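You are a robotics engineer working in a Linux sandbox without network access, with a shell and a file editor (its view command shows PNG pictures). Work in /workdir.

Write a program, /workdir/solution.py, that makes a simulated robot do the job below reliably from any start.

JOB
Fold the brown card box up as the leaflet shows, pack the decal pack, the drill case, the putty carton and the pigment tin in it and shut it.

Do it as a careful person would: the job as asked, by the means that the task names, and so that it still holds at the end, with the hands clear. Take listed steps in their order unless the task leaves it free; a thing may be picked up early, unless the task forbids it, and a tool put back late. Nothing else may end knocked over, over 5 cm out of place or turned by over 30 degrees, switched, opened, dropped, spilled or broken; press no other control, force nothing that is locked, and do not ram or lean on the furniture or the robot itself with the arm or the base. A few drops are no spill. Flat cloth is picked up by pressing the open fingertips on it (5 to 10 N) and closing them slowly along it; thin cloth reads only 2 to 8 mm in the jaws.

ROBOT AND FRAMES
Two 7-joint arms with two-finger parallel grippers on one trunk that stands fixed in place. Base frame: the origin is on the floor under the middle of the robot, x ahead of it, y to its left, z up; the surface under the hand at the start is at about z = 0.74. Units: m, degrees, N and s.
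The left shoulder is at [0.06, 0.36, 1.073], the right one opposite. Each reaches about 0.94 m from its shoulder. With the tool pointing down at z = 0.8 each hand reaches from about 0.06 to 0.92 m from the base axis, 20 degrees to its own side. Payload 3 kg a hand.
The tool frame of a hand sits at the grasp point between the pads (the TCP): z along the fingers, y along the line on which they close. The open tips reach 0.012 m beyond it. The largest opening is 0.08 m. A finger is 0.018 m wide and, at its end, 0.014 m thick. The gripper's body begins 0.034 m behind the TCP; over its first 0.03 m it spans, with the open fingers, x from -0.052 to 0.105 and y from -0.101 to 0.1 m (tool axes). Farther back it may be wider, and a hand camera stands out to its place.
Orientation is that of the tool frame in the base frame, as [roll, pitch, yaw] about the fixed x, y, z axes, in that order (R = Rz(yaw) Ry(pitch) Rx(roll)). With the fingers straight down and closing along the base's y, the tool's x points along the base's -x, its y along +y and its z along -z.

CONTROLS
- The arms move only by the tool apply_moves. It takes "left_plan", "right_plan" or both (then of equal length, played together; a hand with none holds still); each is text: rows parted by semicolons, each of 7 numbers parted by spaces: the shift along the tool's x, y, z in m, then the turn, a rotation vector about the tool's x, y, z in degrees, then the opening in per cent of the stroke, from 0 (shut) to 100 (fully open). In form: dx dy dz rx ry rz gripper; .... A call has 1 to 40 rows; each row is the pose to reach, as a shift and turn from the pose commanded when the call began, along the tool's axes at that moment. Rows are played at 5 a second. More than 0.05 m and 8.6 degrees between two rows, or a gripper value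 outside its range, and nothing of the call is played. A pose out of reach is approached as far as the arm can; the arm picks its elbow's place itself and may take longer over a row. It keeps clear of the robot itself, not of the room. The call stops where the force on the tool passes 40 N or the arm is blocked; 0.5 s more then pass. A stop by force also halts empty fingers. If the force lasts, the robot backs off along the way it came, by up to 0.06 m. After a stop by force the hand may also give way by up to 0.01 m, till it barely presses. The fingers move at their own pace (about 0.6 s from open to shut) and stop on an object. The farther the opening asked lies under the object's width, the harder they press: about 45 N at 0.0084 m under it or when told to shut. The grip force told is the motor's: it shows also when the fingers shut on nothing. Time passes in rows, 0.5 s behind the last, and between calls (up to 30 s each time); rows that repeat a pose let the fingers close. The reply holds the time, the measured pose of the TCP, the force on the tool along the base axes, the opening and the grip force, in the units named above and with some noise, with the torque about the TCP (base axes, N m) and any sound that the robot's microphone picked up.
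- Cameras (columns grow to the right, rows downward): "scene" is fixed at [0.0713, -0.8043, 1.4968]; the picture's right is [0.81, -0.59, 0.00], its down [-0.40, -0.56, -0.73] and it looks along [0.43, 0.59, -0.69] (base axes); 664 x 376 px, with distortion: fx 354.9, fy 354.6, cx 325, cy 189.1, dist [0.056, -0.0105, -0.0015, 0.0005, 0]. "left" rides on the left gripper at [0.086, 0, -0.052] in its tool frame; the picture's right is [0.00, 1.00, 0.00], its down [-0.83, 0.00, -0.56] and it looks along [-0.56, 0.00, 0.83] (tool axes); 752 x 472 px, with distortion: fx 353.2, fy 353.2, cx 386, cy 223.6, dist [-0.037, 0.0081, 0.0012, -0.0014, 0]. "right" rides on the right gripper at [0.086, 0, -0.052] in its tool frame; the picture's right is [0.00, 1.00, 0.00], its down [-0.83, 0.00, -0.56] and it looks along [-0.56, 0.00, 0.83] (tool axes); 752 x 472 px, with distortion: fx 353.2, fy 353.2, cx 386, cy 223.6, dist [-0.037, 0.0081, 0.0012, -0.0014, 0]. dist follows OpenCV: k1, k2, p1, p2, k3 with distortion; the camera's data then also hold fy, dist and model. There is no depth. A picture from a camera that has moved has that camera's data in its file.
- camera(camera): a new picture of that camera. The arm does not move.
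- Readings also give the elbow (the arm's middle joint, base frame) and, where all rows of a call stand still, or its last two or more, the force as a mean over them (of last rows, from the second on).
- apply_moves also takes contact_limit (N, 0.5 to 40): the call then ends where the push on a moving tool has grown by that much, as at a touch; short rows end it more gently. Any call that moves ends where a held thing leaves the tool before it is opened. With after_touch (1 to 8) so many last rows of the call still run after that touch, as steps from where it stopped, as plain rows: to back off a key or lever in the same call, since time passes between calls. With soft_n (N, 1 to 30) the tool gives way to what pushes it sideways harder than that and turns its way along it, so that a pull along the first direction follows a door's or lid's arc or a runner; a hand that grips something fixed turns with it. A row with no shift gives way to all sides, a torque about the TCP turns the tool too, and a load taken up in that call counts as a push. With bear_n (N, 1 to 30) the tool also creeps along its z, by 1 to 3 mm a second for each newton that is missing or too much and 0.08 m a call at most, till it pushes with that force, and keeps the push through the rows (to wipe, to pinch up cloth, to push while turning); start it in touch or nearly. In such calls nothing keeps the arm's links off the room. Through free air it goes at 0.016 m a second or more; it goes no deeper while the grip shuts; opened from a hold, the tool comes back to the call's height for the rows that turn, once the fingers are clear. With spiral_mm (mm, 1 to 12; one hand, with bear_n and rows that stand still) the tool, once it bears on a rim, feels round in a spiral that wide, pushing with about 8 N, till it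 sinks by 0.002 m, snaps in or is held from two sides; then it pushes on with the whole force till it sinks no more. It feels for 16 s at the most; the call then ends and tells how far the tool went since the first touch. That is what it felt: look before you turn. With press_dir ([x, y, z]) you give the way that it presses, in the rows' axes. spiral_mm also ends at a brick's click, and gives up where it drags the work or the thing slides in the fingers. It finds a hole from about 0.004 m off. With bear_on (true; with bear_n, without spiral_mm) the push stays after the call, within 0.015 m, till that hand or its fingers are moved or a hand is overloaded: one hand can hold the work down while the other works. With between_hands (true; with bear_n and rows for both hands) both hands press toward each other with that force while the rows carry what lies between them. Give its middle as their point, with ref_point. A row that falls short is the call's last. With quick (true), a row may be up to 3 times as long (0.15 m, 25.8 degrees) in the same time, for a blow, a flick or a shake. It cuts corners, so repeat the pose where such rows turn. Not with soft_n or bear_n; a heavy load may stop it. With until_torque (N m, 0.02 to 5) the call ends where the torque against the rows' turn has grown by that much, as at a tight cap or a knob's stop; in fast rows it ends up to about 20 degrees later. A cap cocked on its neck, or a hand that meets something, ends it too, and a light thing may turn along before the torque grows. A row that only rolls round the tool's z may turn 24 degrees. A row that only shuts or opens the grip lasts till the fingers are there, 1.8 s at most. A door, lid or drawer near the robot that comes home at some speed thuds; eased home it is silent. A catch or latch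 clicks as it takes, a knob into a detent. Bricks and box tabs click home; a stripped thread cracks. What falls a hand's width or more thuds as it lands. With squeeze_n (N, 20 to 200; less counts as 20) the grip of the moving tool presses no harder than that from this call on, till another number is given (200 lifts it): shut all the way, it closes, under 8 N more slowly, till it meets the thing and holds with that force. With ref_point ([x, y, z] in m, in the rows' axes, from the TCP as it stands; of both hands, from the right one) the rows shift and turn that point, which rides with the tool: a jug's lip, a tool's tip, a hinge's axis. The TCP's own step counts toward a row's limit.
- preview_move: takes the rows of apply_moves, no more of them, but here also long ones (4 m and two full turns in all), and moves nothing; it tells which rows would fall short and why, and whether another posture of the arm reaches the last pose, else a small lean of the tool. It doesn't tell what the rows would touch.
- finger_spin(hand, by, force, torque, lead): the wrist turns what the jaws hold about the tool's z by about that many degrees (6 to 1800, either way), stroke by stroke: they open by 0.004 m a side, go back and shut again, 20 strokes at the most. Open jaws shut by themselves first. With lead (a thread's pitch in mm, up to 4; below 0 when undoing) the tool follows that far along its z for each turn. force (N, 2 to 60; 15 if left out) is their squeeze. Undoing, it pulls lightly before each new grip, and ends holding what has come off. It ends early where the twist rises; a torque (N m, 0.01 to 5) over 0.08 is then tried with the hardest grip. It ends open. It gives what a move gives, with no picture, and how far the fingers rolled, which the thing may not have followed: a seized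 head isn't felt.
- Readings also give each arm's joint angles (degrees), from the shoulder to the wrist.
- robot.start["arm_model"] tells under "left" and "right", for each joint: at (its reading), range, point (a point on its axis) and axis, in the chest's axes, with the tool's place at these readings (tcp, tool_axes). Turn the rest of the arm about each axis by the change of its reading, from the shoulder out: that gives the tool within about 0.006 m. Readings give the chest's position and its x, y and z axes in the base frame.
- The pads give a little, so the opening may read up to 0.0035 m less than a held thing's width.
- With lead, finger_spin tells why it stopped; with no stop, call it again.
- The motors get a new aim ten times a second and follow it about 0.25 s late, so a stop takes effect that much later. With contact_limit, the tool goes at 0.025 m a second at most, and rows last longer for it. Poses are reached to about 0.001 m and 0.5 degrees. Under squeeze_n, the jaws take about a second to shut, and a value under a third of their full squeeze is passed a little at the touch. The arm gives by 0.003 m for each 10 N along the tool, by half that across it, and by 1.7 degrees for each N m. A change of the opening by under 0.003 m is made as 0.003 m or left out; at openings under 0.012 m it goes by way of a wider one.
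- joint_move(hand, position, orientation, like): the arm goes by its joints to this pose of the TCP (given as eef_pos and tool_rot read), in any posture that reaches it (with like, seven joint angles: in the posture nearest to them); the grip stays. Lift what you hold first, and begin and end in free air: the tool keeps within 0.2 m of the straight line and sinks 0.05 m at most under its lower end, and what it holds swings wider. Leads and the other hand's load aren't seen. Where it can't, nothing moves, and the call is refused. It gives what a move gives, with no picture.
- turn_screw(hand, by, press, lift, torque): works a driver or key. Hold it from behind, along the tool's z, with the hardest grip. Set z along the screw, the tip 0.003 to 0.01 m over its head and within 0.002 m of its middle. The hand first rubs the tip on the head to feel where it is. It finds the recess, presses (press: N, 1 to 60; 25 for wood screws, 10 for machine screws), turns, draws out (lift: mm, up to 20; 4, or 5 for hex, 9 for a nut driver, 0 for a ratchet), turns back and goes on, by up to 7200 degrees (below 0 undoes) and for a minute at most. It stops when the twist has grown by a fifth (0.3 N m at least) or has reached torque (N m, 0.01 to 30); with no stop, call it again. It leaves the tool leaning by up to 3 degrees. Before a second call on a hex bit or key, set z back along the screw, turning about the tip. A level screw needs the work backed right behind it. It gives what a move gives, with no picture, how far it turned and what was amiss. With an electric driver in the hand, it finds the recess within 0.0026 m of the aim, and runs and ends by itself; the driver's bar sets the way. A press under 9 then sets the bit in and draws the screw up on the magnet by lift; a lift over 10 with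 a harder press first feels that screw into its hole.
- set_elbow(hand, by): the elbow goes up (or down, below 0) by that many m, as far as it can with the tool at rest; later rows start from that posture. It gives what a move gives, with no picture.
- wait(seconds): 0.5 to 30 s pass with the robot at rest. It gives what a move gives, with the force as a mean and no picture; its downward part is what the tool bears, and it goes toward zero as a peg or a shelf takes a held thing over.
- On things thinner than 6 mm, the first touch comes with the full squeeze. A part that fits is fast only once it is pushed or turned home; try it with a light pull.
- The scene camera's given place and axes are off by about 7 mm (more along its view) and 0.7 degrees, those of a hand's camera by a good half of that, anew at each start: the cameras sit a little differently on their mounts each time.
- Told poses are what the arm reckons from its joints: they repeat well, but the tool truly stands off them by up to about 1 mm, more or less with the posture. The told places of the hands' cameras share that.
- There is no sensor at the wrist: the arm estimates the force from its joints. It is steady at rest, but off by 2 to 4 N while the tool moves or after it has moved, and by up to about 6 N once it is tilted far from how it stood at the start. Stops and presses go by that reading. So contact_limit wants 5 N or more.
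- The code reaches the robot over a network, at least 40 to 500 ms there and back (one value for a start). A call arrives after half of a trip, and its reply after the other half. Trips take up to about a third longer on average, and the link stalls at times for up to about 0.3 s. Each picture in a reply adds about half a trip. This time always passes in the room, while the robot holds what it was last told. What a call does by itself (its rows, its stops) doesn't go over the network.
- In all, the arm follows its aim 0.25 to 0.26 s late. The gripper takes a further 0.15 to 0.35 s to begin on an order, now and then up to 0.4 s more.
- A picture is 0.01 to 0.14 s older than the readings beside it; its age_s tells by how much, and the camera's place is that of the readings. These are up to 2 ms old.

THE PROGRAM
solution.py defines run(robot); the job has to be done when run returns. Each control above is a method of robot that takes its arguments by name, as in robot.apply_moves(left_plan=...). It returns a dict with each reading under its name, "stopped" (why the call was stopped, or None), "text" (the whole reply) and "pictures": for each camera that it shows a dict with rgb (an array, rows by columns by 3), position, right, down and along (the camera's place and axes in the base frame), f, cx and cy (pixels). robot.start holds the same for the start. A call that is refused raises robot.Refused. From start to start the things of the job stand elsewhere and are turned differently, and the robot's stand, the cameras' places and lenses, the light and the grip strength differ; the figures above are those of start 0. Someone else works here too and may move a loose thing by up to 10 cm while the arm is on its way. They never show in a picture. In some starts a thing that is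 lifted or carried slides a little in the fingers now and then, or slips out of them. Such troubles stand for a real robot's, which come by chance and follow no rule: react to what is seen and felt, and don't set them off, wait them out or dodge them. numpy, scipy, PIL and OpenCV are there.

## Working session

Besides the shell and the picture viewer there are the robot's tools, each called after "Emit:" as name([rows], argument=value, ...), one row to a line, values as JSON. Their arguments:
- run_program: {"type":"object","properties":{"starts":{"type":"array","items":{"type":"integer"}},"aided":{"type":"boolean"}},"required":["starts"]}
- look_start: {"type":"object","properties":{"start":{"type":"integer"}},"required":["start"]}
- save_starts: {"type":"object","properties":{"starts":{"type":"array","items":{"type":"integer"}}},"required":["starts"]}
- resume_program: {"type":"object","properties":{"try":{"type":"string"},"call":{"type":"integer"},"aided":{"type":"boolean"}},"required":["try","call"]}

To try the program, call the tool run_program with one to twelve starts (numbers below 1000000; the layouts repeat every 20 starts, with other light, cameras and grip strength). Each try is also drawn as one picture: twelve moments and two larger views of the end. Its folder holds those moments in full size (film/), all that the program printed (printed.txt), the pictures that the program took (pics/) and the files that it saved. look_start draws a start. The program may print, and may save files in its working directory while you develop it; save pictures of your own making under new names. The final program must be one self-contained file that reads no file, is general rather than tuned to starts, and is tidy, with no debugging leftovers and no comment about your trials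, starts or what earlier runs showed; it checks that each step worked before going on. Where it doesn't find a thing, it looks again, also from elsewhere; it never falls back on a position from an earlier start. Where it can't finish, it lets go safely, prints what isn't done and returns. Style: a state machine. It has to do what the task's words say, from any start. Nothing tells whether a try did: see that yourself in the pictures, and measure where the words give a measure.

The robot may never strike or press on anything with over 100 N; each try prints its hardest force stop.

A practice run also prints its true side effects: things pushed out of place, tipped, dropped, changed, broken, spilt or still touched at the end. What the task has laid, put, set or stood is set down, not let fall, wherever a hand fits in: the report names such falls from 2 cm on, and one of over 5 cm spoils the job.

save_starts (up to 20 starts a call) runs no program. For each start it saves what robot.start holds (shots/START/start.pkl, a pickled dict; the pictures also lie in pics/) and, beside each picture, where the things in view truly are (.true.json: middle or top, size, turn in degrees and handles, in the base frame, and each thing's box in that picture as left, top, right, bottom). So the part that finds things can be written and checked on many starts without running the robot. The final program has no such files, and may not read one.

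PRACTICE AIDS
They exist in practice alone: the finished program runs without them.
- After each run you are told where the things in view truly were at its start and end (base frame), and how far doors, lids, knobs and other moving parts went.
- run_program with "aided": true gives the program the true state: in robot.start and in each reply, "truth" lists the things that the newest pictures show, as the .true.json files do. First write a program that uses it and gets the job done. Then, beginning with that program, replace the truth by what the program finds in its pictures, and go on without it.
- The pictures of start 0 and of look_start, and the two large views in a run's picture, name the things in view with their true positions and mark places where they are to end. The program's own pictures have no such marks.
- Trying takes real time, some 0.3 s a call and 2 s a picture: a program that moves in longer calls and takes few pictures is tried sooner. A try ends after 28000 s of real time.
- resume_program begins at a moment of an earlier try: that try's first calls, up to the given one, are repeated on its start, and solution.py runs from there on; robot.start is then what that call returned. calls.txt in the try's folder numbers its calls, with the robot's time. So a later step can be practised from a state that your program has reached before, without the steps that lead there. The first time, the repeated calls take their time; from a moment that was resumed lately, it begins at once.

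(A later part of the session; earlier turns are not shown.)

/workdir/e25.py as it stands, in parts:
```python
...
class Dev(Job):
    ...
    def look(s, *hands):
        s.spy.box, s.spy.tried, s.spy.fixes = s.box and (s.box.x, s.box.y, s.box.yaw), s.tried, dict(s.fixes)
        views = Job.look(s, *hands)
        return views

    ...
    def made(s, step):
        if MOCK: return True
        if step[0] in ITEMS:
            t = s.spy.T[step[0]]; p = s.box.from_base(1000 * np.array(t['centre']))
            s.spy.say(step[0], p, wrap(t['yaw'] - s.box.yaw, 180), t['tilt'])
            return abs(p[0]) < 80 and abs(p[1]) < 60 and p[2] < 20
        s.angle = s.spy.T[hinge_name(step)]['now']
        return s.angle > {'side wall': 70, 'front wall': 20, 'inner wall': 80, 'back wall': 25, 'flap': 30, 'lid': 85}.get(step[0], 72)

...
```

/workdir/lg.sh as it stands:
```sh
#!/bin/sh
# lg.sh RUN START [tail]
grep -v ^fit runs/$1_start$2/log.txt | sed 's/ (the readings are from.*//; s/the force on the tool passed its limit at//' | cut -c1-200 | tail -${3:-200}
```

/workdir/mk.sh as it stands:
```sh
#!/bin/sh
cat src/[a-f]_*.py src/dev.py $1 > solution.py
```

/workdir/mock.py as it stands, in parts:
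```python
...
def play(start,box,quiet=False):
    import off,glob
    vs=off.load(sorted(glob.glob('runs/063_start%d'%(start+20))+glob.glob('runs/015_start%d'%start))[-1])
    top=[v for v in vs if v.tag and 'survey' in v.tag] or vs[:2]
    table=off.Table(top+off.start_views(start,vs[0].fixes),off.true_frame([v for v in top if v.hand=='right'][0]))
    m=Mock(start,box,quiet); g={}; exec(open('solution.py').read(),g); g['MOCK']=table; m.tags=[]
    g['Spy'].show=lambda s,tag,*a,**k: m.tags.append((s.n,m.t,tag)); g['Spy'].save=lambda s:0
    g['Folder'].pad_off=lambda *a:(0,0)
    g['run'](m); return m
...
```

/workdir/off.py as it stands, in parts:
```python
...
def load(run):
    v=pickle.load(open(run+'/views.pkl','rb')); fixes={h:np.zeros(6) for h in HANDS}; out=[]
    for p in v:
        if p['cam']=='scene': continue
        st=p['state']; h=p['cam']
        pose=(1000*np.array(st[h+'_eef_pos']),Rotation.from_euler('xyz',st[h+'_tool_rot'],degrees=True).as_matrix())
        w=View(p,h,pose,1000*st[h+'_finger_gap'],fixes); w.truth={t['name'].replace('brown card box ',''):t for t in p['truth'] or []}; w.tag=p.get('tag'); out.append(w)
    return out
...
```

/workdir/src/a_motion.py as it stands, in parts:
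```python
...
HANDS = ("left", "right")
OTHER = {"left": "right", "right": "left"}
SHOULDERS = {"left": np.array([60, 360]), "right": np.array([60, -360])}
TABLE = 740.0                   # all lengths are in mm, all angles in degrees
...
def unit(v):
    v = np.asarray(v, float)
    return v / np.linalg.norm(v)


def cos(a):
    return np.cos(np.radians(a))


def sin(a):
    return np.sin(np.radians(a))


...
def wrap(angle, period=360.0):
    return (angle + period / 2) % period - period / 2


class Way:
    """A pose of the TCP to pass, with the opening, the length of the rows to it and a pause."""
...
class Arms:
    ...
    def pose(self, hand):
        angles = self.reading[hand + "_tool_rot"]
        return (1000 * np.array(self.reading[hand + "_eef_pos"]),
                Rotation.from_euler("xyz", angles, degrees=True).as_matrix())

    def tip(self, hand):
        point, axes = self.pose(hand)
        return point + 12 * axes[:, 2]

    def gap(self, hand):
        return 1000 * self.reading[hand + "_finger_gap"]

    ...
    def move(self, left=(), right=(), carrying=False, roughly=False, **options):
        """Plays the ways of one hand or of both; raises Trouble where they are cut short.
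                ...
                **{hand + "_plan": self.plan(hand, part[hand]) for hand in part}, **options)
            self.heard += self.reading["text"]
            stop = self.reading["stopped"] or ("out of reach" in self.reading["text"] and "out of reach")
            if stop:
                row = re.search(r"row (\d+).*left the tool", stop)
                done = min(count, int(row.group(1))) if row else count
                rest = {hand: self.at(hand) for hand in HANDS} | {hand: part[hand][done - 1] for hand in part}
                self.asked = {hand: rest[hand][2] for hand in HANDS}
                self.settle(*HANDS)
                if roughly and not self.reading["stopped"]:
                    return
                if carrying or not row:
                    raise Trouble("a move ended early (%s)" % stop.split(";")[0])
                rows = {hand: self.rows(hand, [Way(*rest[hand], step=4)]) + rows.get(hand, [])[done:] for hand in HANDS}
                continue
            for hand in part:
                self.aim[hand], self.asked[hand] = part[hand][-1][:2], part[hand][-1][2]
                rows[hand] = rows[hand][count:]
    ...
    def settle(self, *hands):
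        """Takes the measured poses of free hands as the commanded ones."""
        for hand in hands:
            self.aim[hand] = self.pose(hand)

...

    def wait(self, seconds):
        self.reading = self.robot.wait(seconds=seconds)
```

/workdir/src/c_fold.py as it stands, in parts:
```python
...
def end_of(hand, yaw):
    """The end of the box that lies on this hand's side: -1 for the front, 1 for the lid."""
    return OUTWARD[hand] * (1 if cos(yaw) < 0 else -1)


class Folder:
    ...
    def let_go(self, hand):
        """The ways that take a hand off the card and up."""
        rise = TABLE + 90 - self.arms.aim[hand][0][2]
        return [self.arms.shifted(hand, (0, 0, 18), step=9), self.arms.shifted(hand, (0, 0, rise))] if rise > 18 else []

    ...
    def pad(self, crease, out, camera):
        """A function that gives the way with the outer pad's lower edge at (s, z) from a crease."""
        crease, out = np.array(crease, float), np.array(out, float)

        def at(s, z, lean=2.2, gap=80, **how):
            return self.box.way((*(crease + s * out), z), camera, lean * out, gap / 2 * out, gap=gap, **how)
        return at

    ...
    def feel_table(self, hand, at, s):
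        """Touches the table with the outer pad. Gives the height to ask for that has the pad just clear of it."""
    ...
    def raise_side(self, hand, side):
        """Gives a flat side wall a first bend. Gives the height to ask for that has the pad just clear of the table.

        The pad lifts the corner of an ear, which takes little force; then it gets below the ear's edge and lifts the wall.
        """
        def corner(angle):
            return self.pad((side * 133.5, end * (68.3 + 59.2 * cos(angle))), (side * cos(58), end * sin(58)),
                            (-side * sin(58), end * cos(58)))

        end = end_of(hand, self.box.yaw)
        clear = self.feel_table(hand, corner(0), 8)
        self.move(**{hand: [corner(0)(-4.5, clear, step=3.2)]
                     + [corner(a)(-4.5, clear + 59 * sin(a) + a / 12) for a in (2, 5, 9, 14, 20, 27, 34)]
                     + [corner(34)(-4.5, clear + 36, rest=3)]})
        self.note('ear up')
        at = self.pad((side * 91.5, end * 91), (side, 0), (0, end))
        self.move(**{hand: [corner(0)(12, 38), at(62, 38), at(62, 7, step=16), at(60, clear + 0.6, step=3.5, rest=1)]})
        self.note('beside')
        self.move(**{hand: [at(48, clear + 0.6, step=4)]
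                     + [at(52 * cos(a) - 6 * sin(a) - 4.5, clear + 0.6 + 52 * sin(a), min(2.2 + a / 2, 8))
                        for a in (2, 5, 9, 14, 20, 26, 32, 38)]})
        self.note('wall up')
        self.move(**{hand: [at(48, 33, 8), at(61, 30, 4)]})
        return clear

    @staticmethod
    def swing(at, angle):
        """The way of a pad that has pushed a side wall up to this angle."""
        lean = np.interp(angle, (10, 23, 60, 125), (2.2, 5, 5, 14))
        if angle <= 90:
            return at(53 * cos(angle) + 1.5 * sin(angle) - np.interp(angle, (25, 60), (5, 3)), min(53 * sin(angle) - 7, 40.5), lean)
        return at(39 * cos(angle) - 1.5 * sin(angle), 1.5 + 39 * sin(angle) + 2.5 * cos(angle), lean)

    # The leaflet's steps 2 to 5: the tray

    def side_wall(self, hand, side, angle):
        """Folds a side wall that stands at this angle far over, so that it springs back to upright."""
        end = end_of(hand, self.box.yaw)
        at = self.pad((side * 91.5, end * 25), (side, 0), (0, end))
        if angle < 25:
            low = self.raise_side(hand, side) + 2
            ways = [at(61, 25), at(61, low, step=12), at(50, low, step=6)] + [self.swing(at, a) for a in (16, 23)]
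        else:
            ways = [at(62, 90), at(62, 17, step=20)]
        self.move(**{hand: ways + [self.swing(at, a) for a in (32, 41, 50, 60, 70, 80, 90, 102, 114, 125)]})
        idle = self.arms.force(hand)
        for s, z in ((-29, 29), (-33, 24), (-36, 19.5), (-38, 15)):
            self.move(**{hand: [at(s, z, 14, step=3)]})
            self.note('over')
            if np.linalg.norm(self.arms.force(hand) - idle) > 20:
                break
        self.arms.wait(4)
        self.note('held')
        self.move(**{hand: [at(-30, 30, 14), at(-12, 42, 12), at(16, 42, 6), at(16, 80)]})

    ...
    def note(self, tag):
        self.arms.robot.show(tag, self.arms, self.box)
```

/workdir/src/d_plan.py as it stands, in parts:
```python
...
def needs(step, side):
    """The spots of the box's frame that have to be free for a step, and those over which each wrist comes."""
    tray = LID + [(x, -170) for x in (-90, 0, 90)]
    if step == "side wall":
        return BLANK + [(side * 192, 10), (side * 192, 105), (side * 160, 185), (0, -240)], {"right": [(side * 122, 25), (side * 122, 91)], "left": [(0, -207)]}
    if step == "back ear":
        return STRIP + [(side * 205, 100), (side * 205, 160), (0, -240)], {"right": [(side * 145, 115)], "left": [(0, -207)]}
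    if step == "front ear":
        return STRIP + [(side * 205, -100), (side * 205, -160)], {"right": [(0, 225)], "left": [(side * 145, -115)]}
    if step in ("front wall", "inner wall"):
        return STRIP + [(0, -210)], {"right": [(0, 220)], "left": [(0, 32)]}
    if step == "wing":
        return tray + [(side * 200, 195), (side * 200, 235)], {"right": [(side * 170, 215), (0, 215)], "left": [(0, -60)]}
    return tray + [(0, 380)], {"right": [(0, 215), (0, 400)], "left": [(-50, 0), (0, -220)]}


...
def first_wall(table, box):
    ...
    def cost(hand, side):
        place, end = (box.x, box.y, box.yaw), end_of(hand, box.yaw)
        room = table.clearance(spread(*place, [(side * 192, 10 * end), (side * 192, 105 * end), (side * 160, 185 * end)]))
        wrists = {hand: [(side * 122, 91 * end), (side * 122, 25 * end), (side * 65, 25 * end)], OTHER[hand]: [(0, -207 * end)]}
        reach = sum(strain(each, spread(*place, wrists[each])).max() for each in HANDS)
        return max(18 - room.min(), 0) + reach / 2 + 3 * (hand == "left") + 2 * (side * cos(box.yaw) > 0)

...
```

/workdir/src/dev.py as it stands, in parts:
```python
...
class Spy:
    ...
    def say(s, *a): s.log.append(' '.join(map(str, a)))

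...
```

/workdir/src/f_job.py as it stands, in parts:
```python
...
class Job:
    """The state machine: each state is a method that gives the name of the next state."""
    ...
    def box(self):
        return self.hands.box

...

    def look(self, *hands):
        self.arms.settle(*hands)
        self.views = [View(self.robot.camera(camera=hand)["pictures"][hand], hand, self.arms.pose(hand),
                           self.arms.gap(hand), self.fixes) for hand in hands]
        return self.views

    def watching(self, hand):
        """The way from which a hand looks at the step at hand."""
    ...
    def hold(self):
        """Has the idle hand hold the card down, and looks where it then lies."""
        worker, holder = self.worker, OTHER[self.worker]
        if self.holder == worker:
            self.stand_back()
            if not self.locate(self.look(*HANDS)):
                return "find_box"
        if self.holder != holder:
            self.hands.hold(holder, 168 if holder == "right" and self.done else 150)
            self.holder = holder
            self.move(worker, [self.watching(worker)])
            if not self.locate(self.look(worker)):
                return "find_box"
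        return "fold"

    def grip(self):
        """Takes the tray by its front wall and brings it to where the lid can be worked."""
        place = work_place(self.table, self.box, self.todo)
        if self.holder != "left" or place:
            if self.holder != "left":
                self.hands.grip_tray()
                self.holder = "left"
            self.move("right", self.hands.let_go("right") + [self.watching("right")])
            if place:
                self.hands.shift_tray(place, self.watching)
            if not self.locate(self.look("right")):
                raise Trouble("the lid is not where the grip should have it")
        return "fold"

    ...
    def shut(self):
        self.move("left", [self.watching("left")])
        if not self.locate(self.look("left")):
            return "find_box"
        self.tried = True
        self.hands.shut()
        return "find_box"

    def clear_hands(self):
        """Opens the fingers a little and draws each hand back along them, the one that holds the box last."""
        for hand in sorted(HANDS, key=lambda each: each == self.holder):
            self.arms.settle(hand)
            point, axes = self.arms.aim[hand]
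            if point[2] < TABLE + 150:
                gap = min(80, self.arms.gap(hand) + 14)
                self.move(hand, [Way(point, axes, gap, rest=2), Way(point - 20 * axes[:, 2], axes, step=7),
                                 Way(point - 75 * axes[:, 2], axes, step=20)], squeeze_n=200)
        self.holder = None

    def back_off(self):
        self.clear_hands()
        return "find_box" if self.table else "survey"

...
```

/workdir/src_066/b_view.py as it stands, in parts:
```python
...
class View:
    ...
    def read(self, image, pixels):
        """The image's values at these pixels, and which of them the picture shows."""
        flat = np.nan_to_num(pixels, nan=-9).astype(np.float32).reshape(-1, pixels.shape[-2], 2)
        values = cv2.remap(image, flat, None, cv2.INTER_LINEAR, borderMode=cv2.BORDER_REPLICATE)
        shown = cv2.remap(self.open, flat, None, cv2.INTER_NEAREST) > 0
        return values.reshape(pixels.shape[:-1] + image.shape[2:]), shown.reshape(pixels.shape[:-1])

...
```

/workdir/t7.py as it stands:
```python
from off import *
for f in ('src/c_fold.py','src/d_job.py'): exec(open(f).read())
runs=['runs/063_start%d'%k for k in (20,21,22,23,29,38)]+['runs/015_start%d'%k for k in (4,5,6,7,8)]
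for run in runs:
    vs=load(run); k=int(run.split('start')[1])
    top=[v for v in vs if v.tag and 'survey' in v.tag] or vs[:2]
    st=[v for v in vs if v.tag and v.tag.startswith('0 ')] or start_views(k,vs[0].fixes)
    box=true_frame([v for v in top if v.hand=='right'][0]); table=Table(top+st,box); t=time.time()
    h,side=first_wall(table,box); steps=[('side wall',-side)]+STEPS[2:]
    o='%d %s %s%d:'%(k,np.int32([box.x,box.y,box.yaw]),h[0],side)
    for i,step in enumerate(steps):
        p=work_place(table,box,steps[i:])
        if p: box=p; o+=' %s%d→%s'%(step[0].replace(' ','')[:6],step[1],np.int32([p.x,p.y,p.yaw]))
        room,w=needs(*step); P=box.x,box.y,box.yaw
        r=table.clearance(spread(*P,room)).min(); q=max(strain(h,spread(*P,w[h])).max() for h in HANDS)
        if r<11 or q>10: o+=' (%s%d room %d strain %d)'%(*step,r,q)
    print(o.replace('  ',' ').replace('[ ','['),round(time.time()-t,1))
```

```bash
cd /workdir; python - <<'EOF'
p='src/a_motion.py'; s=open(p).read()
s=s.replace("                self.settle(*HANDS)\n                if roughly","                self.settle(*(HANDS if self.reading[\"stopped\"] else part))\n                if roughly")
open(p,'w').write(s)
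p='src/f_job.py'; s=open(p).read()
s=s.replace("self.move(worker, [self.watching(worker)])","self.move(worker, [self.watching(worker)], roughly=True)")
s=s.replace('''self.hands.let_go("right") + [self.watching("right")])''','''self.hands.let_go("right") + [self.watching("right")], roughly=True)''')
s=s.replace('''self.move("left", [self.watching("left")])''','''self.move("left", [self.watching("left")], roughly=True)''')
open(p,'w').write(s)
EOF
sed -i 's/d_job/d_plan/' t7.py; sed -i "s#runs=\[.*#runs=['runs/063_start%d'%k for k in (20,21,22,23,29,38)]+['runs/015_start%d'%k for k in (4,5,6,7,8)]+['runs/068_start33']#" t7.py; python t7.py | cut -c1-330; ./mk.sh e25.py
```

```text
20 [416 -226 166] r-1: sidewa1→[485 -350 189] backea-1→[405 -290 183] backea1→[510 -230 180] fronte-1→[405 -260 186] wing1→[480 -240 189] wing-1→[440 -230 180] 2.7
21 [464 -259 -153] r1: sidewa-1→[475 -320 189] frontw0→[470 -250 189] 1.6
22 [481 -178 160] r1: sidewa-1→[495 -150 183] wing1→[520 -210 183] 1.4
23 [437 -297  -8] r1: sidewa-1→[490 -280 189] frontw0→[500 -230 186] 1.5
29 [402 -30 -156] r1: sidewa-1→[420 -80 180] backea1→[450 -60 189] wing1→[500 -230 186] wing-1→[460 -210 180] 1.8
38 [689 -217 145] l1: sidewa-1→[610 -210 183] fronte-1→[610 -170 192] frontw0→[595 -180 180] (front wall0 room 20 strain 18) (inner wall0 room 20 strain 18) flap0→[600 -140 180] 2.0
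4 [448 -187 165] r-1: sidewa1→[490 -170 189] backea-1→[450 -160 180] backea1→[490 -170 189] (wing1 room 38 strain 10) wing-1→[480 -150 180] 2.0
5 [502 -159 161] r1: sidewa-1→[495 -260 189] frontw0→[525 -200 183] 1.5
6 [510 -171 -178] r1: sidewa-1→[500 -230 189] 1.3
7 [478 -149 -168] r1: sidewa-1→[475 -320 189] frontw0→[520 -210 183] 1.6
8 [523 -211 -160] r1: backea-1→[505 -190 186] 1.3
33 [528 -108 -176] r1: sidewa-1→[525 -130 183] 1.3
```

Emit:
run_program(starts=[20,21,33,38], aided=true)

```text
start 20: the program ran to its end; ended at 372 s after 186 calls; force stops 0; side effects: swap box inner is still touched; swap box lid is still touched; picture: runs/069_start20/film.png
truly, at the start (base frame, m): brown card box middle [0.416, -0.226, 0.741], turned 166.0 degrees; decal pack middle [0.406, 0.125, 0.756], turned -54.0 degrees; brown card box inside top [0.415, -0.227, 0.743], turned 166.0 degrees; drill case middle [0.383, 0.053, 0.756], turned -45.0 degrees; putty carton middle [0.464, 0.162, 0.757], turned -47.0 degrees; pigment tin middle [0.299, 0.068, 0.757], turned -50.0 degrees; brown card box left side middle [0.53, -0.255, 0.741], turned to -0.0 degrees (shut 90.0, open 0.0); folded blue t-shirt middle [0.687, 0.341, 0.771], turned -89.0 degrees; brown card box left front ear middle [0.554, -0.16, 0.741], turned to -0.0 degrees (shut 90.0, open 0.0); brown card box left back ear middle [0.506, -0.349, 0.741], turned to 0.0 degrees (shut 90.0, open 0.0); brown card box front wall middle [0.44, -0.13, 0.741], turned to -0.0 degrees (shut 90.0, open 0.0); brown card box back wall middle [0.392, -0.321, 0.741], turned to -0.0 degrees (shut 90.0, open 0.0); box leaflet middle [0.741, -0.312, 0.873], turned -81.0 degrees; brown card box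 wall top middle [0.447, -0.101, 0.741], turned to -0.0 degrees (shut 90.0, open 0.0); folded blue t-shirt middle [0.697, 0.345, 0.75], turned -91.0 degrees; brown card box inner wall middle [0.454, -0.073, 0.741], turned to -0.0 degrees (shut 90.0, open 0.0)
truly, at the end (base frame, m): brown card box middle [0.399, -0.264, 0.752], turned -177.0 degrees; decal pack middle [0.406, 0.125, 0.756], turned -54.0 degrees; brown card box inside top [0.399, -0.265, 0.753], turned -177.0 degrees; putty carton middle [0.464, 0.162, 0.757], turned -47.0 degrees; pigment tin middle [0.299, 0.068, 0.757], turned -50.0 degrees; brown card box wall top middle [0.394, -0.152, 0.799], turned to 39.8 degrees (shut 90.0, open 0.0); brown card box inner wall middle [0.393, -0.151, 0.828], turned to 5.5 degrees (shut 90.0, open 0.0); brown card box lid middle [0.408, -0.454, 0.741], turned to 3.0 degrees (shut 90.0, open 0.0); brown card box front wall middle [0.395, -0.173, 0.778], turned to 35.3 degrees (shut 90.0, open 0.0); brown card box back wall middle [0.403, -0.361, 0.743], turned to 3.4 degrees (shut 90.0, open 0.0); brown card box left front ear middle [0.46, -0.198, 0.788], turned to 93.5 degrees (shut 90.0, open 0.0); brown card box right front ear middle [0.332, -0.203, 0.787], turned to 92.8 degrees (shut 90.0, open 0.0); brown card box right back ear middle [0.338, -0.336, 0.773], turned to 93.5 degrees (shut 90.0, open 0.0); brown card box left lid wing middle [0.515, -0.452, 0.742], turned to 0.3 degrees (shut 90.0, open 0.0); brown card box left back ear middle [0.466, -0.33, 0.773], turned to 93.6 degrees (shut 90.0, open 0.0); brown card box right lid wing middle [0.301, -0.462, 0.742], turned to 0.4 degrees (shut 90.0, open 0.0)
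truly, parts that move: brown card box left side turns from 90 (shut) to 0 (open) degrees: -0 at the start, -0 to 147.6 on the way, 86.1 at the end; brown card box left front ear turns from 90 (shut) to 0 (open) degrees: -0 at the start, -26 to 162.1 on the way, 93.5 at the end; brown card box left back ear turns from 90 (shut) to 0 (open) degrees: 0 at the start, -26.8 to 163.8 on the way, 93.6 at the end; brown card box front wall turns from 90 (shut) to 0 (open) degrees: -0 at the start, -0.2 to 59.8 on the way, 35.3 at the end; brown card box back wall turns from 90 (shut) to 0 (open) degrees: -0 at the start, -6.9 to 3.7 on the way, 3.4 at the end; brown card box wall top turns from 90 (shut) to 0 (open) degrees: -0 at the start, -0.7 to 67.4 on the way, 39.8 at the end; brown card box inner wall turns from 90 (shut) to 0 (open) degrees: -0 at the start, -0.1 to 16.7 on the way, 5.5 at the end; brown card box right front ear turns from 90 (shut) to 0 (open) degrees: -0 at the start, -30.3 to 162.3 on the way, 92.8 at the end
fold: a move ended early (out of reach)
back_off: a move ended early (out of reach)
back_off: a move ended early (out of reach)
back_off: a move ended early (out of reach)
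back_off: a move ended early (out of reach)
back_off: a move ended early (out of reach)
back_off: a move ended early (out of reach)
back_off: a move ended early (out of reach)
back_off: a move ended early (out of reach)
back_off: a move ended early (out of reach)
back_off: a move ended early (out of reach)
back_off: a move ended early (out of reach)
back_off: a move ended early (out of reach)
back_off: a move ended early (out of reach)
leave: a move ended early (out of reach)
Not done: front wall, inner wall, wing, flap, back wall, decal pack, drill case, pigment tin, putty carton, lid

start 21: the program ran to its end; ended at 431 s after 205 calls; force stops 0; side effects: swap box inner is still touched; swap box lid is still touched; picture: runs/069_start21/film.png
truly, at the start (base frame, m): brown card box middle [0.464, -0.259, 0.741], turned -153.0 degrees; decal pack middle [0.507, 0.065, 0.756], turned -101.0 degrees; brown card box inside top [0.465, -0.261, 0.743], turned -153.0 degrees; drill case middle [0.439, 0.033, 0.756], turned -92.0 degrees; putty carton middle [0.574, 0.047, 0.757], turned -94.0 degrees; pigment tin middle [0.392, 0.105, 0.757], turned -97.0 degrees; brown card box left back ear middle [0.613, -0.294, 0.741], turned to 0.0 degrees (shut 90.0, open 0.0); brown card box back wall middle [0.508, -0.347, 0.741], turned to -0.0 degrees (shut 90.0, open 0.0); brown card box left lid wing middle [0.646, -0.385, 0.741], turned to 0.0 degrees (shut 90.0, open 0.0); box leaflet middle [0.791, -0.256, 0.873], turned -83.0 degrees; brown card box lid middle [0.549, -0.43, 0.741], turned to 0.0 degrees (shut 90.0, open 0.0); brown card box left side middle [0.57, -0.206, 0.741], turned to -0.0 degrees (shut 90.0, open 0.0); brown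 card box lid flap middle [0.589, -0.509, 0.741], turned to 0.0 degrees (shut 90.0, open 0.0); brown card box right back ear middle [0.402, -0.399, 0.741], turned to 0.0 degrees (shut 90.0, open 0.0); brown card box right lid wing middle [0.455, -0.481, 0.741], turned to 0.0 degrees (shut 90.0, open 0.0); supplies board middle [0.482, 0.058, 0.744], turned -97.0 degrees
truly, at the end (base frame, m): brown card box middle [0.47, -0.253, 0.752], turned -171.0 degrees; brown card box inside top [0.47, -0.255, 0.754], turned -171.0 degrees; drill case middle [0.439, 0.033, 0.756], turned -92.0 degrees; brown card box wall top middle [0.452, -0.137, 0.791], turned to 37.9 degrees (shut 90.0, open 0.0); brown card box inner wall middle [0.451, -0.129, 0.82], turned to 6.6 degrees (shut 90.0, open 0.0); brown card box lid middle [0.499, -0.441, 0.741], turned to 3.1 degrees (shut 90.0, open 0.0); brown card box front wall middle [0.456, -0.16, 0.774], turned to 24.6 degrees (shut 90.0, open 0.0); brown card box back wall middle [0.485, -0.35, 0.743], turned to 3.4 degrees (shut 90.0, open 0.0); brown card box right front ear middle [0.398, -0.201, 0.788], turned to 94.4 degrees (shut 90.0, open 0.0); brown card box left front ear middle [0.524, -0.182, 0.788], turned to 94.2 degrees (shut 90.0, open 0.0); brown card box right lid wing middle [0.394, -0.461, 0.742], turned to 0.4 degrees (shut 90.0, open 0.0); brown card box right back ear middle [0.418, -0.331, 0.772], turned to 93.4 degrees (shut 90.0, open 0.0); brown card box left lid wing middle [0.605, -0.428, 0.742], turned to 0.4 degrees (shut 90.0, open 0.0); brown card box left back ear middle [0.544, -0.311, 0.773], turned to 94.3 degrees (shut 90.0, open 0.0); brown card box lid flap middle [0.512, -0.529, 0.742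], turned to 0.8 degrees (shut 90.0, open 0.0); brown card box right side middle [0.379, -0.27, 0.779], turned to 87.4 degrees (shut 90.0, open 0.0)
truly, parts that move: brown card box left back ear turns from 90 (shut) to 0 (open) degrees: 0 at the start, -26.7 to 164.1 on the way, 94.3 at the end; brown card box back wall turns from 90 (shut) to 0 (open) degrees: -0 at the start, -7.7 to 4 on the way, 3.4 at the end; brown card box left lid wing turns from 90 (shut) to 0 (open) degrees: 0 at the start, 0 to 0.4 on the way, 0.4 at the end; brown card box lid turns from 90 (shut) to 0 (open) degrees: 0 at the start, -0.3 to 5.9 on the way, 3.1 at the end; brown card box left side turns from 90 (shut) to 0 (open) degrees: -0 at the start, -0 to 147.6 on the way, 85.8 at the end; brown card box lid flap turns from 90 (shut) to 0 (open) degrees: 0 at the start, 0 to 0.8 on the way, 0.8 at the end; brown card box right back ear turns from 90 (shut) to 0 (open) degrees: 0 at the start, -32.4 to 162.8 on the way, 93.4 at the end; brown card box right lid wing turns from 90 (shut) to 0 (open) degrees: 0 at the start, 0 to 0.4 on the way, 0.4 at the end
fold: a move ended early (out of reach)
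back_off: a move ended early (out of reach)
back_off: a move ended early (out of reach)
back_off: a move ended early (out of reach)
back_off: a move ended early (out of reach)
back_off: a move ended early (out of reach)
back_off: a move ended early (out of reach)
back_off: a move ended early (out of reach)
back_off: a move ended early (out of reach)
back_off: a move ended early (out of reach)
back_off: a move ended early (out of reach)
back_off: a move ended early (out of reach)
back_off: a move ended early (out of reach)
back_off: a move ended early (out of reach)
leave: a move ended early (out of reach)
Not done: front wall, inner wall, wing, flap, back wall, decal pack, drill case, pigment tin, putty carton, lid

start 33: the program ran to its end; ended at 264 s after 107 calls; force stops 0; side effects: none; picture: runs/069_start33/film.png
truly, at the start (base frame, m): brown card box middle [0.528, -0.108, 0.741], turned -176.0 degrees; decal pack middle [0.511, 0.215, 0.756], turned -90.0 degrees; brown card box inside top [0.528, -0.11, 0.743], turned -176.0 degrees; drill case middle [0.451, 0.171, 0.756], turned -81.0 degrees; putty carton middle [0.58, 0.21, 0.757], turned -83.0 degrees; pigment tin middle [0.391, 0.232, 0.757], turned -86.0 degrees; box leaflet middle [0.838, -0.03, 0.873], turned -86.0 degrees; brown card box left back ear middle [0.653, -0.196, 0.741], turned to 0.0 degrees (shut 90.0, open 0.0); brown card box left side middle [0.646, -0.099, 0.741], turned to -0.0 degrees (shut 90.0, open 0.0); brown card box left lid wing middle [0.65, -0.293, 0.741], turned to 0.0 degrees (shut 90.0, open 0.0); brown card box left front ear middle [0.638, -0.001, 0.741], turned to -0.0 degrees (shut 90.0, open 0.0); brown card box back wall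 middle [0.536, -0.206, 0.741], turned to -0.0 degrees (shut 90.0, open 0.0); brown card box lid middle [0.543, -0.299, 0.741], turned to 0.0 degrees (shut 90.0, open 0.0); brown card box front wall middle [0.52, -0.01, 0.741], turned to -0.0 degrees (shut 90.0, open 0.0); supplies board middle [0.488, 0.204, 0.744], turned -86.0 degrees; brown card box wall top middle [0.518, 0.02, 0.741], turned to -0.0 degrees (shut 90.0, open 0.0)
truly, at the end (base frame, m): brown card box middle [0.564, -0.085, 0.742], turned -161.0 degrees; decal pack middle [0.511, 0.215, 0.756], turned -90.0 degrees; brown card box inside top [0.565, -0.086, 0.743], turned -161.0 degrees; drill case middle [0.451, 0.171, 0.756], turned -81.0 degrees; putty carton middle [0.58, 0.21, 0.757], turned -83.0 degrees; pigment tin middle [0.391, 0.232, 0.757], turned -86.0 degrees; brown card box inner wall middle [0.512, 0.064, 0.742], turned to 0.1 degrees (shut 90.0, open 0.0); brown card box wall top middle [0.522, 0.036, 0.742], turned to -0.1 degrees (shut 90.0, open 0.0); brown card box front wall middle [0.531, 0.008, 0.742], turned to 0.0 degrees (shut 90.0, open 0.0); brown card box right front ear middle [0.42, -0.032, 0.743], turned to 1.2 degrees (shut 90.0, open 0.0); brown card box left front ear middle [0.643, 0.046, 0.742], turned to 1.2 degrees (shut 90.0, open 0.0); supplies board middle [0.488, 0.204, 0.744], turned -86.0 degrees; brown card box right back ear middle [0.485, -0.214, 0.752], turned to 20.7 degrees (shut 90.0, open 0.0); brown card box back wall middle [0.597, -0.178, 0.742], turned to -0.1 degrees (shut 90.0, open 0.0); brown card box right side middle [0.453, -0.124, 0.742], turned to 1.0 degrees (shut 90.0, open 0.0); brown card box left side middle [0.676, -0.046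, 0.742], turned to -0.0 degrees (shut 90.0, open 0.0)
truly, parts that move: brown card box left back ear turns from 90 (shut) to 0 (open) degrees: 0 at the start, 0 to 0 on the way, 0 at the end; brown card box left side turns from 90 (shut) to 0 (open) degrees: -0 at the start, -0 to -0 on the way, -0 at the end; brown card box left lid wing turns from 90 (shut) to 0 (open) degrees: 0 at the start, 0 to 0 on the way, 0 at the end; brown card box left front ear turns from 90 (shut) to 0 (open) degrees: -0 at the start, -0 to 1.7 on the way, 1.2 at the end; brown card box back wall turns from 90 (shut) to 0 (open) degrees: -0 at the start, -1.1 to 3.9 on the way, -0.1 at the end; brown card box lid turns from 90 (shut) to 0 (open) degrees: 0 at the start, -0.2 to 1.7 on the way, 0.7 at the end; brown card box front wall turns from 90 (shut) to 0 (open) degrees: -0 at the start, -0.3 to 1.7 on the way, 0 at the end; brown card box wall top turns from 90 (shut) to 0 (open) degrees: -0 at the start, -0.6 to 2.5 on the way, -0.1 at the end
Not done: side wall, back ear, front ear, front wall, inner wall, wing, flap, back wall, decal pack, drill case, pigment tin, putty carton, lid

start 38: the program ran to its end; ended at 224 s after 112 calls; force stops 0; side effects: none; picture: runs/069_start38/film.png
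truly, at the start (base frame, m): brown card box middle [0.689, -0.217, 0.741], turned 145.0 degrees; decal pack middle [0.635, 0.142, 0.756], turned 171.0 degrees; brown card box inside top [0.688, -0.218, 0.743], turned 145.0 degrees; drill case middle [0.6, 0.209, 0.756], turned -180.0 degrees; putty carton middle [0.619, 0.075, 0.757], turned 178.0 degrees; pigment tin middle [0.67, 0.259, 0.757], turned 175.0 degrees; supplies board middle [0.627, 0.167, 0.744], turned 175.0 degrees; brown card box right back ear middle [0.537, -0.229, 0.741], turned to 0.0 degrees (shut 90.0, open 0.0); brown card box right side middle [0.593, -0.149, 0.741], turned to 0.0 degrees (shut 90.0, open 0.0); brown card box back wall middle [0.633, -0.297, 0.741], turned to -0.0 degrees (shut 90.0, open 0.0); brown card box right lid wing middle [0.49, -0.314, 0.741], turned to 0.0 degrees (shut 90.0, open 0.0); brown card box right front ear middle [0.649, -0.069, 0.741], turned to -0.0 degrees (shut 90.0, open 0.0); brown card box lid middle [0.579, -0.373, 0.741], turned to -0.0 degrees (shut 90.0, open 0.0); brown card box front wall middle [0.746, -0.137, 0.741], turned to -0.0 degrees (shut 90.0, open 0.0); brown card box wall top middle [0.763, -0.112, 0.741], turned to -0.0 degrees (shut 90.0, open 0.0); brown card box left back ear middle [0.73, -0.365, 0.741], turned to 0.0 degrees (shut 90.0, open 0.0)
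truly, at the end (base frame, m): brown card box middle [0.698, -0.261, 0.742], turned 129.0 degrees; decal pack middle [0.635, 0.142, 0.756], turned 171.0 degrees; brown card box inside top [0.696, -0.262, 0.743], turned 129.0 degrees; drill case middle [0.6, 0.209, 0.756], turned -180.0 degrees; putty carton middle [0.619, 0.075, 0.757], turned 178.0 degrees; pigment tin middle [0.67, 0.259, 0.757], turned 175.0 degrees; brown card box right front ear middle [0.698, -0.109, 0.751], turned to 18.1 degrees (shut 90.0, open 0.0); brown card box right side middle [0.623, -0.169, 0.742], turned to 0.7 degrees (shut 90.0, open 0.0); brown card box front wall middle [0.774, -0.2, 0.742], turned to -0.1 degrees (shut 90.0, open 0.0); brown card box lid middle [0.549, -0.381, 0.741], turned to 0.0 degrees (shut 90.0, open 0.0); brown card box wall top middle [0.797, -0.181, 0.741], turned to 0.1 degrees (shut 90.0, open 0.0); brown card box back wall middle [0.621, -0.323, 0.742], turned to 0.0 degrees (shut 90.0, open 0.0); brown card box inner wall middle [0.82, -0.162, 0.742], turned to 0.1 degrees (shut 90.0, open 0.0); brown card box lid flap middle [0.48, -0.437, 0.742], turned to 0.1 degrees (shut 90.0, open 0.0); brown card box right back ear middle [0.548, -0.23, 0.742], turned to 1.1 degrees (shut 90.0, open 0.0); brown card box left lid wing middle [0.613, -0.466, 0.742], turned to 0.3 degrees (shut 90.0, open 0.0)
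truly, parts that move: brown card box right back ear turns from 90 (shut) to 0 (open) degrees: 0 at the start, 0 to 1.8 on the way, 1.1 at the end; brown card box right side turns from 90 (shut) to 0 (open) degrees: 0 at the start, 0 to 12.7 on the way, 0.7 at the end; brown card box back wall turns from 90 (shut) to 0 (open) degrees: -0 at the start, -0.4 to 2.1 on the way, 0 at the end; brown card box right lid wing turns from 90 (shut) to 0 (open) degrees: 0 at the start, 0 to 0.4 on the way, 0.4 at the end; brown card box right front ear turns from 90 (shut) to 0 (open) degrees: -0 at the start, -0 to 38.5 on the way, 18.1 at the end; brown card box lid turns from 90 (shut) to 0 (open) degrees: -0 at the start, -0 to 4.8 on the way, 0 at the end; brown card box front wall turns from 90 (shut) to 0 (open) degrees: -0 at the start, -0.4 to 0.1 on the way, -0.1 at the end; brown card box wall top turns from 90 (shut) to 0 (open) degrees: -0 at the start, -0.1 to 0.1 on the way, 0.1 at the end
fold: a move ended early (out of reach)
fold: a move ended early (out of reach)
fold: a move ended early (out of reach)
fold: a move ended early (out of reach)
Not done: side wall, back ear, front ear, front wall, inner wall, wing, flap, back wall, decal pack, drill case, pigment tin, putty carton, lid
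```

```bash
cd /workdir; ./lg.sh 069 33 | sed -n '5,11p;17,22p' | cut -c1-135; echo; ./lg.sh 069 38 | grep -A7 -m1 '== fold' | cut -c1-170; echo; ./lg.sh 069 21 | grep 'ear up\|beside\|wall up' | cut -c1-135;  ./lg.sh 069 20 | grep 'ear up\|beside\|wall up' | cut -c1-135; ./lg.sh 069 21 | grep -A7 -m1 "== fold \[('front wall" | cut -c1-190; python -c "
import pickle
st=pickle.load(open('runs/069_start21/views.pkl','rb'))[-1]['state']; print(st['right_joint angles'],st['right_elbow'],st['right_eef_pos'])"
```

```text
#12 28s lag 0.8 table 0.7 r[117 102 2] g80 F[4 -2 14]
#14 33s ear up r[111 82 38] g80 F[2 3 0] eb+=36 | box [-0.4 -0.9 -0.1] 
#15 37s beside r[112 92 3] g80 F[1 0 1] eb+=14
#16 40s wall up l[-3 -142 5] g80 F[-3 1 23] r[87 93 38] g80 F[8 2 -2] S+=10 eb+=30 T=2 I=2 | box [-9.1 -3.1 2.6] 5
#19 48s over r[24 26 38] g80 F[1 0 0] S+=1 eb+=15 T=-0
#20 49s over r[20 26 33] g80 F[0 0 1]
#21 50s over r[17 26 29] g80 F[1 1 1]
#30 72s ear up r[110 81 38] g80 F[3 0 -2] eb+=38
#31 76s beside r[111 92 2] g80 F[2 0 2] eb+=16
#32 79s wall up r[86 93 38] g80 F[8 3 -2] S+=12 eb+=36 T=2 | box [-8.4 -2.9 2.9] 5
#35 87s over r[24 26 39] g80 F[3 -1 -1] S+=1 eb+=17 T=-0
#36 88s over r[19 27 33] g80 F[2 -1 0]
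#37 90s over r[16 26 29] g80 F[1 -1 0]

== fold [('side wall', 1)]
#12 23s lag 0.8 table 1.7 l[116 -100 3] g80 F[2 -1 8]
#14 27s ear up l[111 -82 40] g80 F[4 -5 1] ef+=37
#15 30s beside l[111 -91 4] g80 F[0 -1 -1] ef+=14
#16 33s wall up l[87 -92 38] g80 F[7 -4 -2] r[0 144 5] g79 F[-5 -2 21] S+=7 ef+=25 B=2 L=4 | box [-9. 4.2 -3.4] 6
#19 40s over l[23 -25 40] g80 F[0 0 -1] S+=1 ef+=15 B=-0 L=0
#20 41s over l[19 -25 35] g80 F[1 0 -1]
#21 42s over l[17 -25 30] g80 F[0 0 0]

#15 29s ear up r[-110 79 39] g80 F[3 0 2] eb-=13
#16 32s beside r[-111 90 4] g80 F[1 -1 1]
#17 35s wall up l[1 -143 5] g80 F[0 -2 26] r[-88 91 41] g80 F[-8 1 -1] S-=13 eb-=30 T=2 I=2 | box [8.9 -0.1 -2. ] 6
#31 62s ear up r[-110 80 39] g80 F[1 -1 -2] S-=3 eb-=40
#32 66s beside r[-111 91 3] g80 F[1 0 1] eb-=16
#33 68s wall up r[-87 91 40] g80 F[-4 0 0] S-=24 eb-=41 | box [5.6 -0.2 -1.7] 2
#60 121s ear up l[-1 -144 5] g80 F[-2 0 26] r[112 80 39] g80 F[3 5 2] eb+=37 | box [-0.6 -2. 0. ] 
#61 124s beside r[112 90 4] g80 F[3 -1 1] eb+=14
#62 127s wall up r[88 90 39] g80 F[7 4 0] S+=14 eb+=38 T=2 | box [-8. -3.4 2.3] 4
#76 156s ear up r[110 79 39] g80 F[2 1 1] eb+=41
#77 159s beside r[112 90 4] g80 F[2 -1 2] eb+=18
#78 162s wall up l[-1 -141 5] g80 F[-6 1 25] r[88 91 38] g80 F[10 3 -1] S+=13 eb+=36 T=2 | box [-8. -2.2 2.5] 5
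#92 190s ear up r[109 80 39] g80 F[4 1 0] eb+=41
#93 193s beside r[111 92 4] g80 F[2 1 1] eb+=18
#94 196s wall up r[87 92 38] g80 F[8 0 0] S+=17 eb+=44 | box [-6. -1.4 2.1] 3
#108 224s ear up r[109 79 39] g80 F[1 1 -1] eb+=42
#109 227s beside r[111 91 4] g80 F[2 0 1] eb+=20
#110 230s wall up r[87 90 39] g80 F[8 0 -1] S+=25 eb+=41 | box [-4.7 -0.6 1.6] 3
#14 26s ear up r[-110 80 39] g80 F[-1 1 -1] eb-=36
#15 29s beside r[-112 91 4] g80 F[-1 0 0] eb-=13
#16 32s wall up l[1 -141 6] g80 F[-1 0 26] r[-87 92 41] g80 F[-10 2 -1] S-=15 eb-=36 I=2 | box [8.4 -1.8 -1.7] 5
#30 58s ear up r[-110 81 39] g80 F[0 0 -2] eb-=39
#31 61s beside r[-111 92 3] g80 F[0 0 0] eb-=16
#32 64s wall up r[-87 92 40] g80 F[-8 0 -1] S-=25 eb-=41 | box [4.7 1.4 -1.4] 2
#59 114s ear up l[-1 -142 6] g80 F[-5 1 30] r[111 80 39] g80 F[4 6 1] eb+=37
#60 117s beside r[111 91 3] g80 F[0 0 1] eb+=14
#61 120s wall up r[87 91 38] g80 F[8 0 -2] S+=20 eb+=35 | box [-6.8 -2. 2.1] 3
#88 168s ear up r[110 80 39] g80 F[0 0 -2] eb+=38
#89 172s beside r[112 92 5] g80 F[-1 0 0] eb+=16
#90 174s wall up l[-1 -143 6] g80 F[-5 3 24] r[86 91 39] g80 F[6 -1 -2] S+=26 eb+=36 | box [-3.9 -2.3 1.3] 3
== fold [('front wall', 0)]
#187 397s lag -0.7 table 0.1 l[-1 -150 2] g80 F[0 -1 6]
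#189 401s lifted l[-1 -124 38] g80 F[0 -1 0] r[2 163 5] g80 F[-1 6 25] T=2 | box [-0.1 3.1 -0.3] 
#190 407s gripped l[0 -124 20] g3 F[-2 6 0] F=6 T=65 I=17
   >> 191 ['left hand out of reach, approached as far as the arm can: row 5 (row 5: the arm would meet the other arm; short by 0.006 m and 3.0']
!! a move ended early (out of reach)
#191 409s trouble l[0 -101 55] g3 F[1 -4 -1] F=45 T=58 I=10
== back_off [('front wall', 0)]
[29.8, 30.6, -34.0, 138.1, 62.3, 35.6, -157.5] [0.2739, -0.2909, 1.31] [0.4938, -0.4108, 0.7567]
```

```bash
cd /workdir; python - <<'EOF'
p='src/c_fold.py'; s=open(p).read()
a=s.index('        The pad lifts the corner of an ear'); b=s.index('    @staticmethod\n    def swing')
s=s[:a]+'''        The pad lifts an ear by its corner, which takes little force; the raised ear is then a lever for the wall.
        """
        def corner(angle):
            return self.pad((side * 133.5, end * (68.3 + 59.2 * cos(angle))), (side * cos(58), end * sin(58)),
                            (-side * sin(58), end * cos(58)))

        end = end_of(hand, self.box.yaw)
        clear = self.feel_table(hand, corner(0), 8)
        self.move(**{hand: [corner(0)(-4.5, clear, step=3.2)]
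                     + [corner(a)(-4.5, clear + 59 * sin(a) + a / 12) for a in (2, 5, 9, 14, 20, 27)]
                     + [corner(a)(-4.5, 59 * sin(a) - (a - 34) / 3) for a in (36, 46, 54)] + [corner(60)(-4.5, 43, rest=3)]})
        self.note('ear up')
        at = self.pad((side * 91.5, end * 108), (side, 0), (0, end))
        self.move(**{hand: [corner(0)(8, 46), at(62, 46), at(62, 19, step=14, rest=1)]})
        self.note('beside')
        self.move(**{hand: [at(51 * cos(a) - 19 * sin(a) - 3, 1 + 51 * sin(a) + 18 * cos(a), step=7)
                            for a in (0, 5, 10, 16, 22, 28, 34, 40, 46)] + [at(19, 49, rest=2)]})
        self.note('wall up')
        self.move(**{hand: [at(45, 42), at(63, 34)]})
        return clear

'''+s[b:]
s=s.replace("ways = [at(61, 25), at(61, low, step=12)","ways = [at(63, 25), at(61, low, step=12)")
open(p,'w').write(s)

p='src/a_motion.py'; s=open(p).read()
s=s.replace('''    def wait(self, seconds):''','''    def untwist(self, hand):
        """Takes an elbow that has wandered toward the other arm back, the hand being high and in free air."""
        (point, axes), outward = self.pose(hand), 1 if hand == "left" else -1
        ahead = unit((point - 210 * axes[:, 2])[:2] - SHOULDERS[hand])
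        elbow = 1000 * np.array(self.reading[hand + "_elbow"][:2]) - SHOULDERS[hand]
        if outward * (ahead[1] * elbow[0] - ahead[0] * elbow[1]) < 45:
            return
        angles = self.reading[hand + "_joint angles"]
        heading = np.degrees(np.arctan2(-outward * ahead[1], ahead[0]))
        roll = wrap(heading - np.degrees(np.arctan2(outward * axes[1, 0], -axes[0, 0])) + 45) - 45
        try:
            self.reading = self.robot.joint_move(
                hand=hand, position=list(self.reading[hand + "_eef_pos"]), orientation=list(self.reading[hand + "_tool_rot"]),
                like=[float(angle) for angle in (heading, 15, 0, angles[3], 0, 40, roll)])
        except self.robot.Refused:
            return
        self.settle(hand)

    def wait(self, seconds):''')
open(p,'w').write(s)

p='src/f_job.py'; s=open(p).read()
s=s.replace('168 if holder == "right" and self.done else 150','205 if holder == "right" and self.done else 150')
s=s.replace('''    def look(self, *hands):
        self.arms.settle(*hands)
''','''    def look(self, *hands):
        for hand in hands:
            if self.arms.tip(hand)[2] > TABLE + 155:
                self.arms.untwist(hand)
        self.arms.settle(*hands)
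''')
a=s.index('    def clear_hands'); b=s.index('    def back_off')
s=s[:a]+'''    def clear_hands(self):
        """Opens the fingers a little and draws each hand back and up, the one that holds the box last."""
        for hand in sorted(HANDS, key=lambda each: each == self.holder) * 2:
            self.arms.settle(hand)
            point, axes = self.arms.aim[hand]
            if point[2] < TABLE + 120:
                toward = (self.arms.tip(OTHER[hand]) - point) * (1, 1, 0)
                back = np.array([0, 0, 1]) if axes[:, 2] @ toward < 0 else -axes[:, 2]
                self.move(hand, [Way(point, axes, min(80, self.arms.gap(hand) + 14), rest=2), Way(point + 20 * back, axes, step=7),
                                 Way(point + 80 * back, axes, step=20)], roughly=True, squeeze_n=200)
        self.holder = None

'''+s[b:]
open(p,'w').write(s)
p='src/d_plan.py'; s=open(p).read()
s=s.replace('{"right": [(0, 225)], "left": [(side * 145, -115)]}','{"right": [(0, 260)], "left": [(side * 145, -115)]}').replace('{"right": [(0, 220)], "left": [(0, 32)]}','{"right": [(0, 260)], "left": [(0, 32)]}')
s=s.replace("(side * 122, 91)","(side * 122, 108)").replace("(side * 122, 91 * end)","(side * 122, 108 * end)").replace("(side * 192, 105","(side * 192, 120")
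open(p,'w').write(s)
p='e25.py'; s=open(p).read()
s=s.replace("{'side wall': 70,","{'side wall': 79,")
s=s.replace("        views = Job.look(s, *hands)\n","        before = [list(s.arms.reading[h + '_joint angles']) for h in hands]; views = Job.look(s, *hands)\n        for h, q in zip(hands, before):\n            if abs(q[2] - s.arms.reading[h + '_joint angles'][2]) > 3: s.spy.say('untwist', h, np.int32(q), np.int32(s.arms.reading[h + '_joint angles']))\n")
open(p,'w').write(s)
p='mock.py'; s=open(p).read()
s=s.replace("g['Folder'].pad_off=lambda *a:(0,0)","g['Folder'].pad_off=lambda *a:(0,0); g['Arms'].untwist=lambda *a:0")
open(p,'w').write(s)
EOF
./mk.sh e25.py; python mock.py 6 2>&1 | tail -2 | cut -c1-500
```

```text
The box is folded, packed and shut.
6 412 #90 rolled: l3 ; #93 fold [('front wall', 0)]: l17 ; #110 held: l-20 ; #149 put [('decal pack', 0)]: l24 ; #152 grip drill case: l3 ; #176 put [('putty carton', 0)]: l21 ; #178 shut [('lid', 0)]: l16 
```

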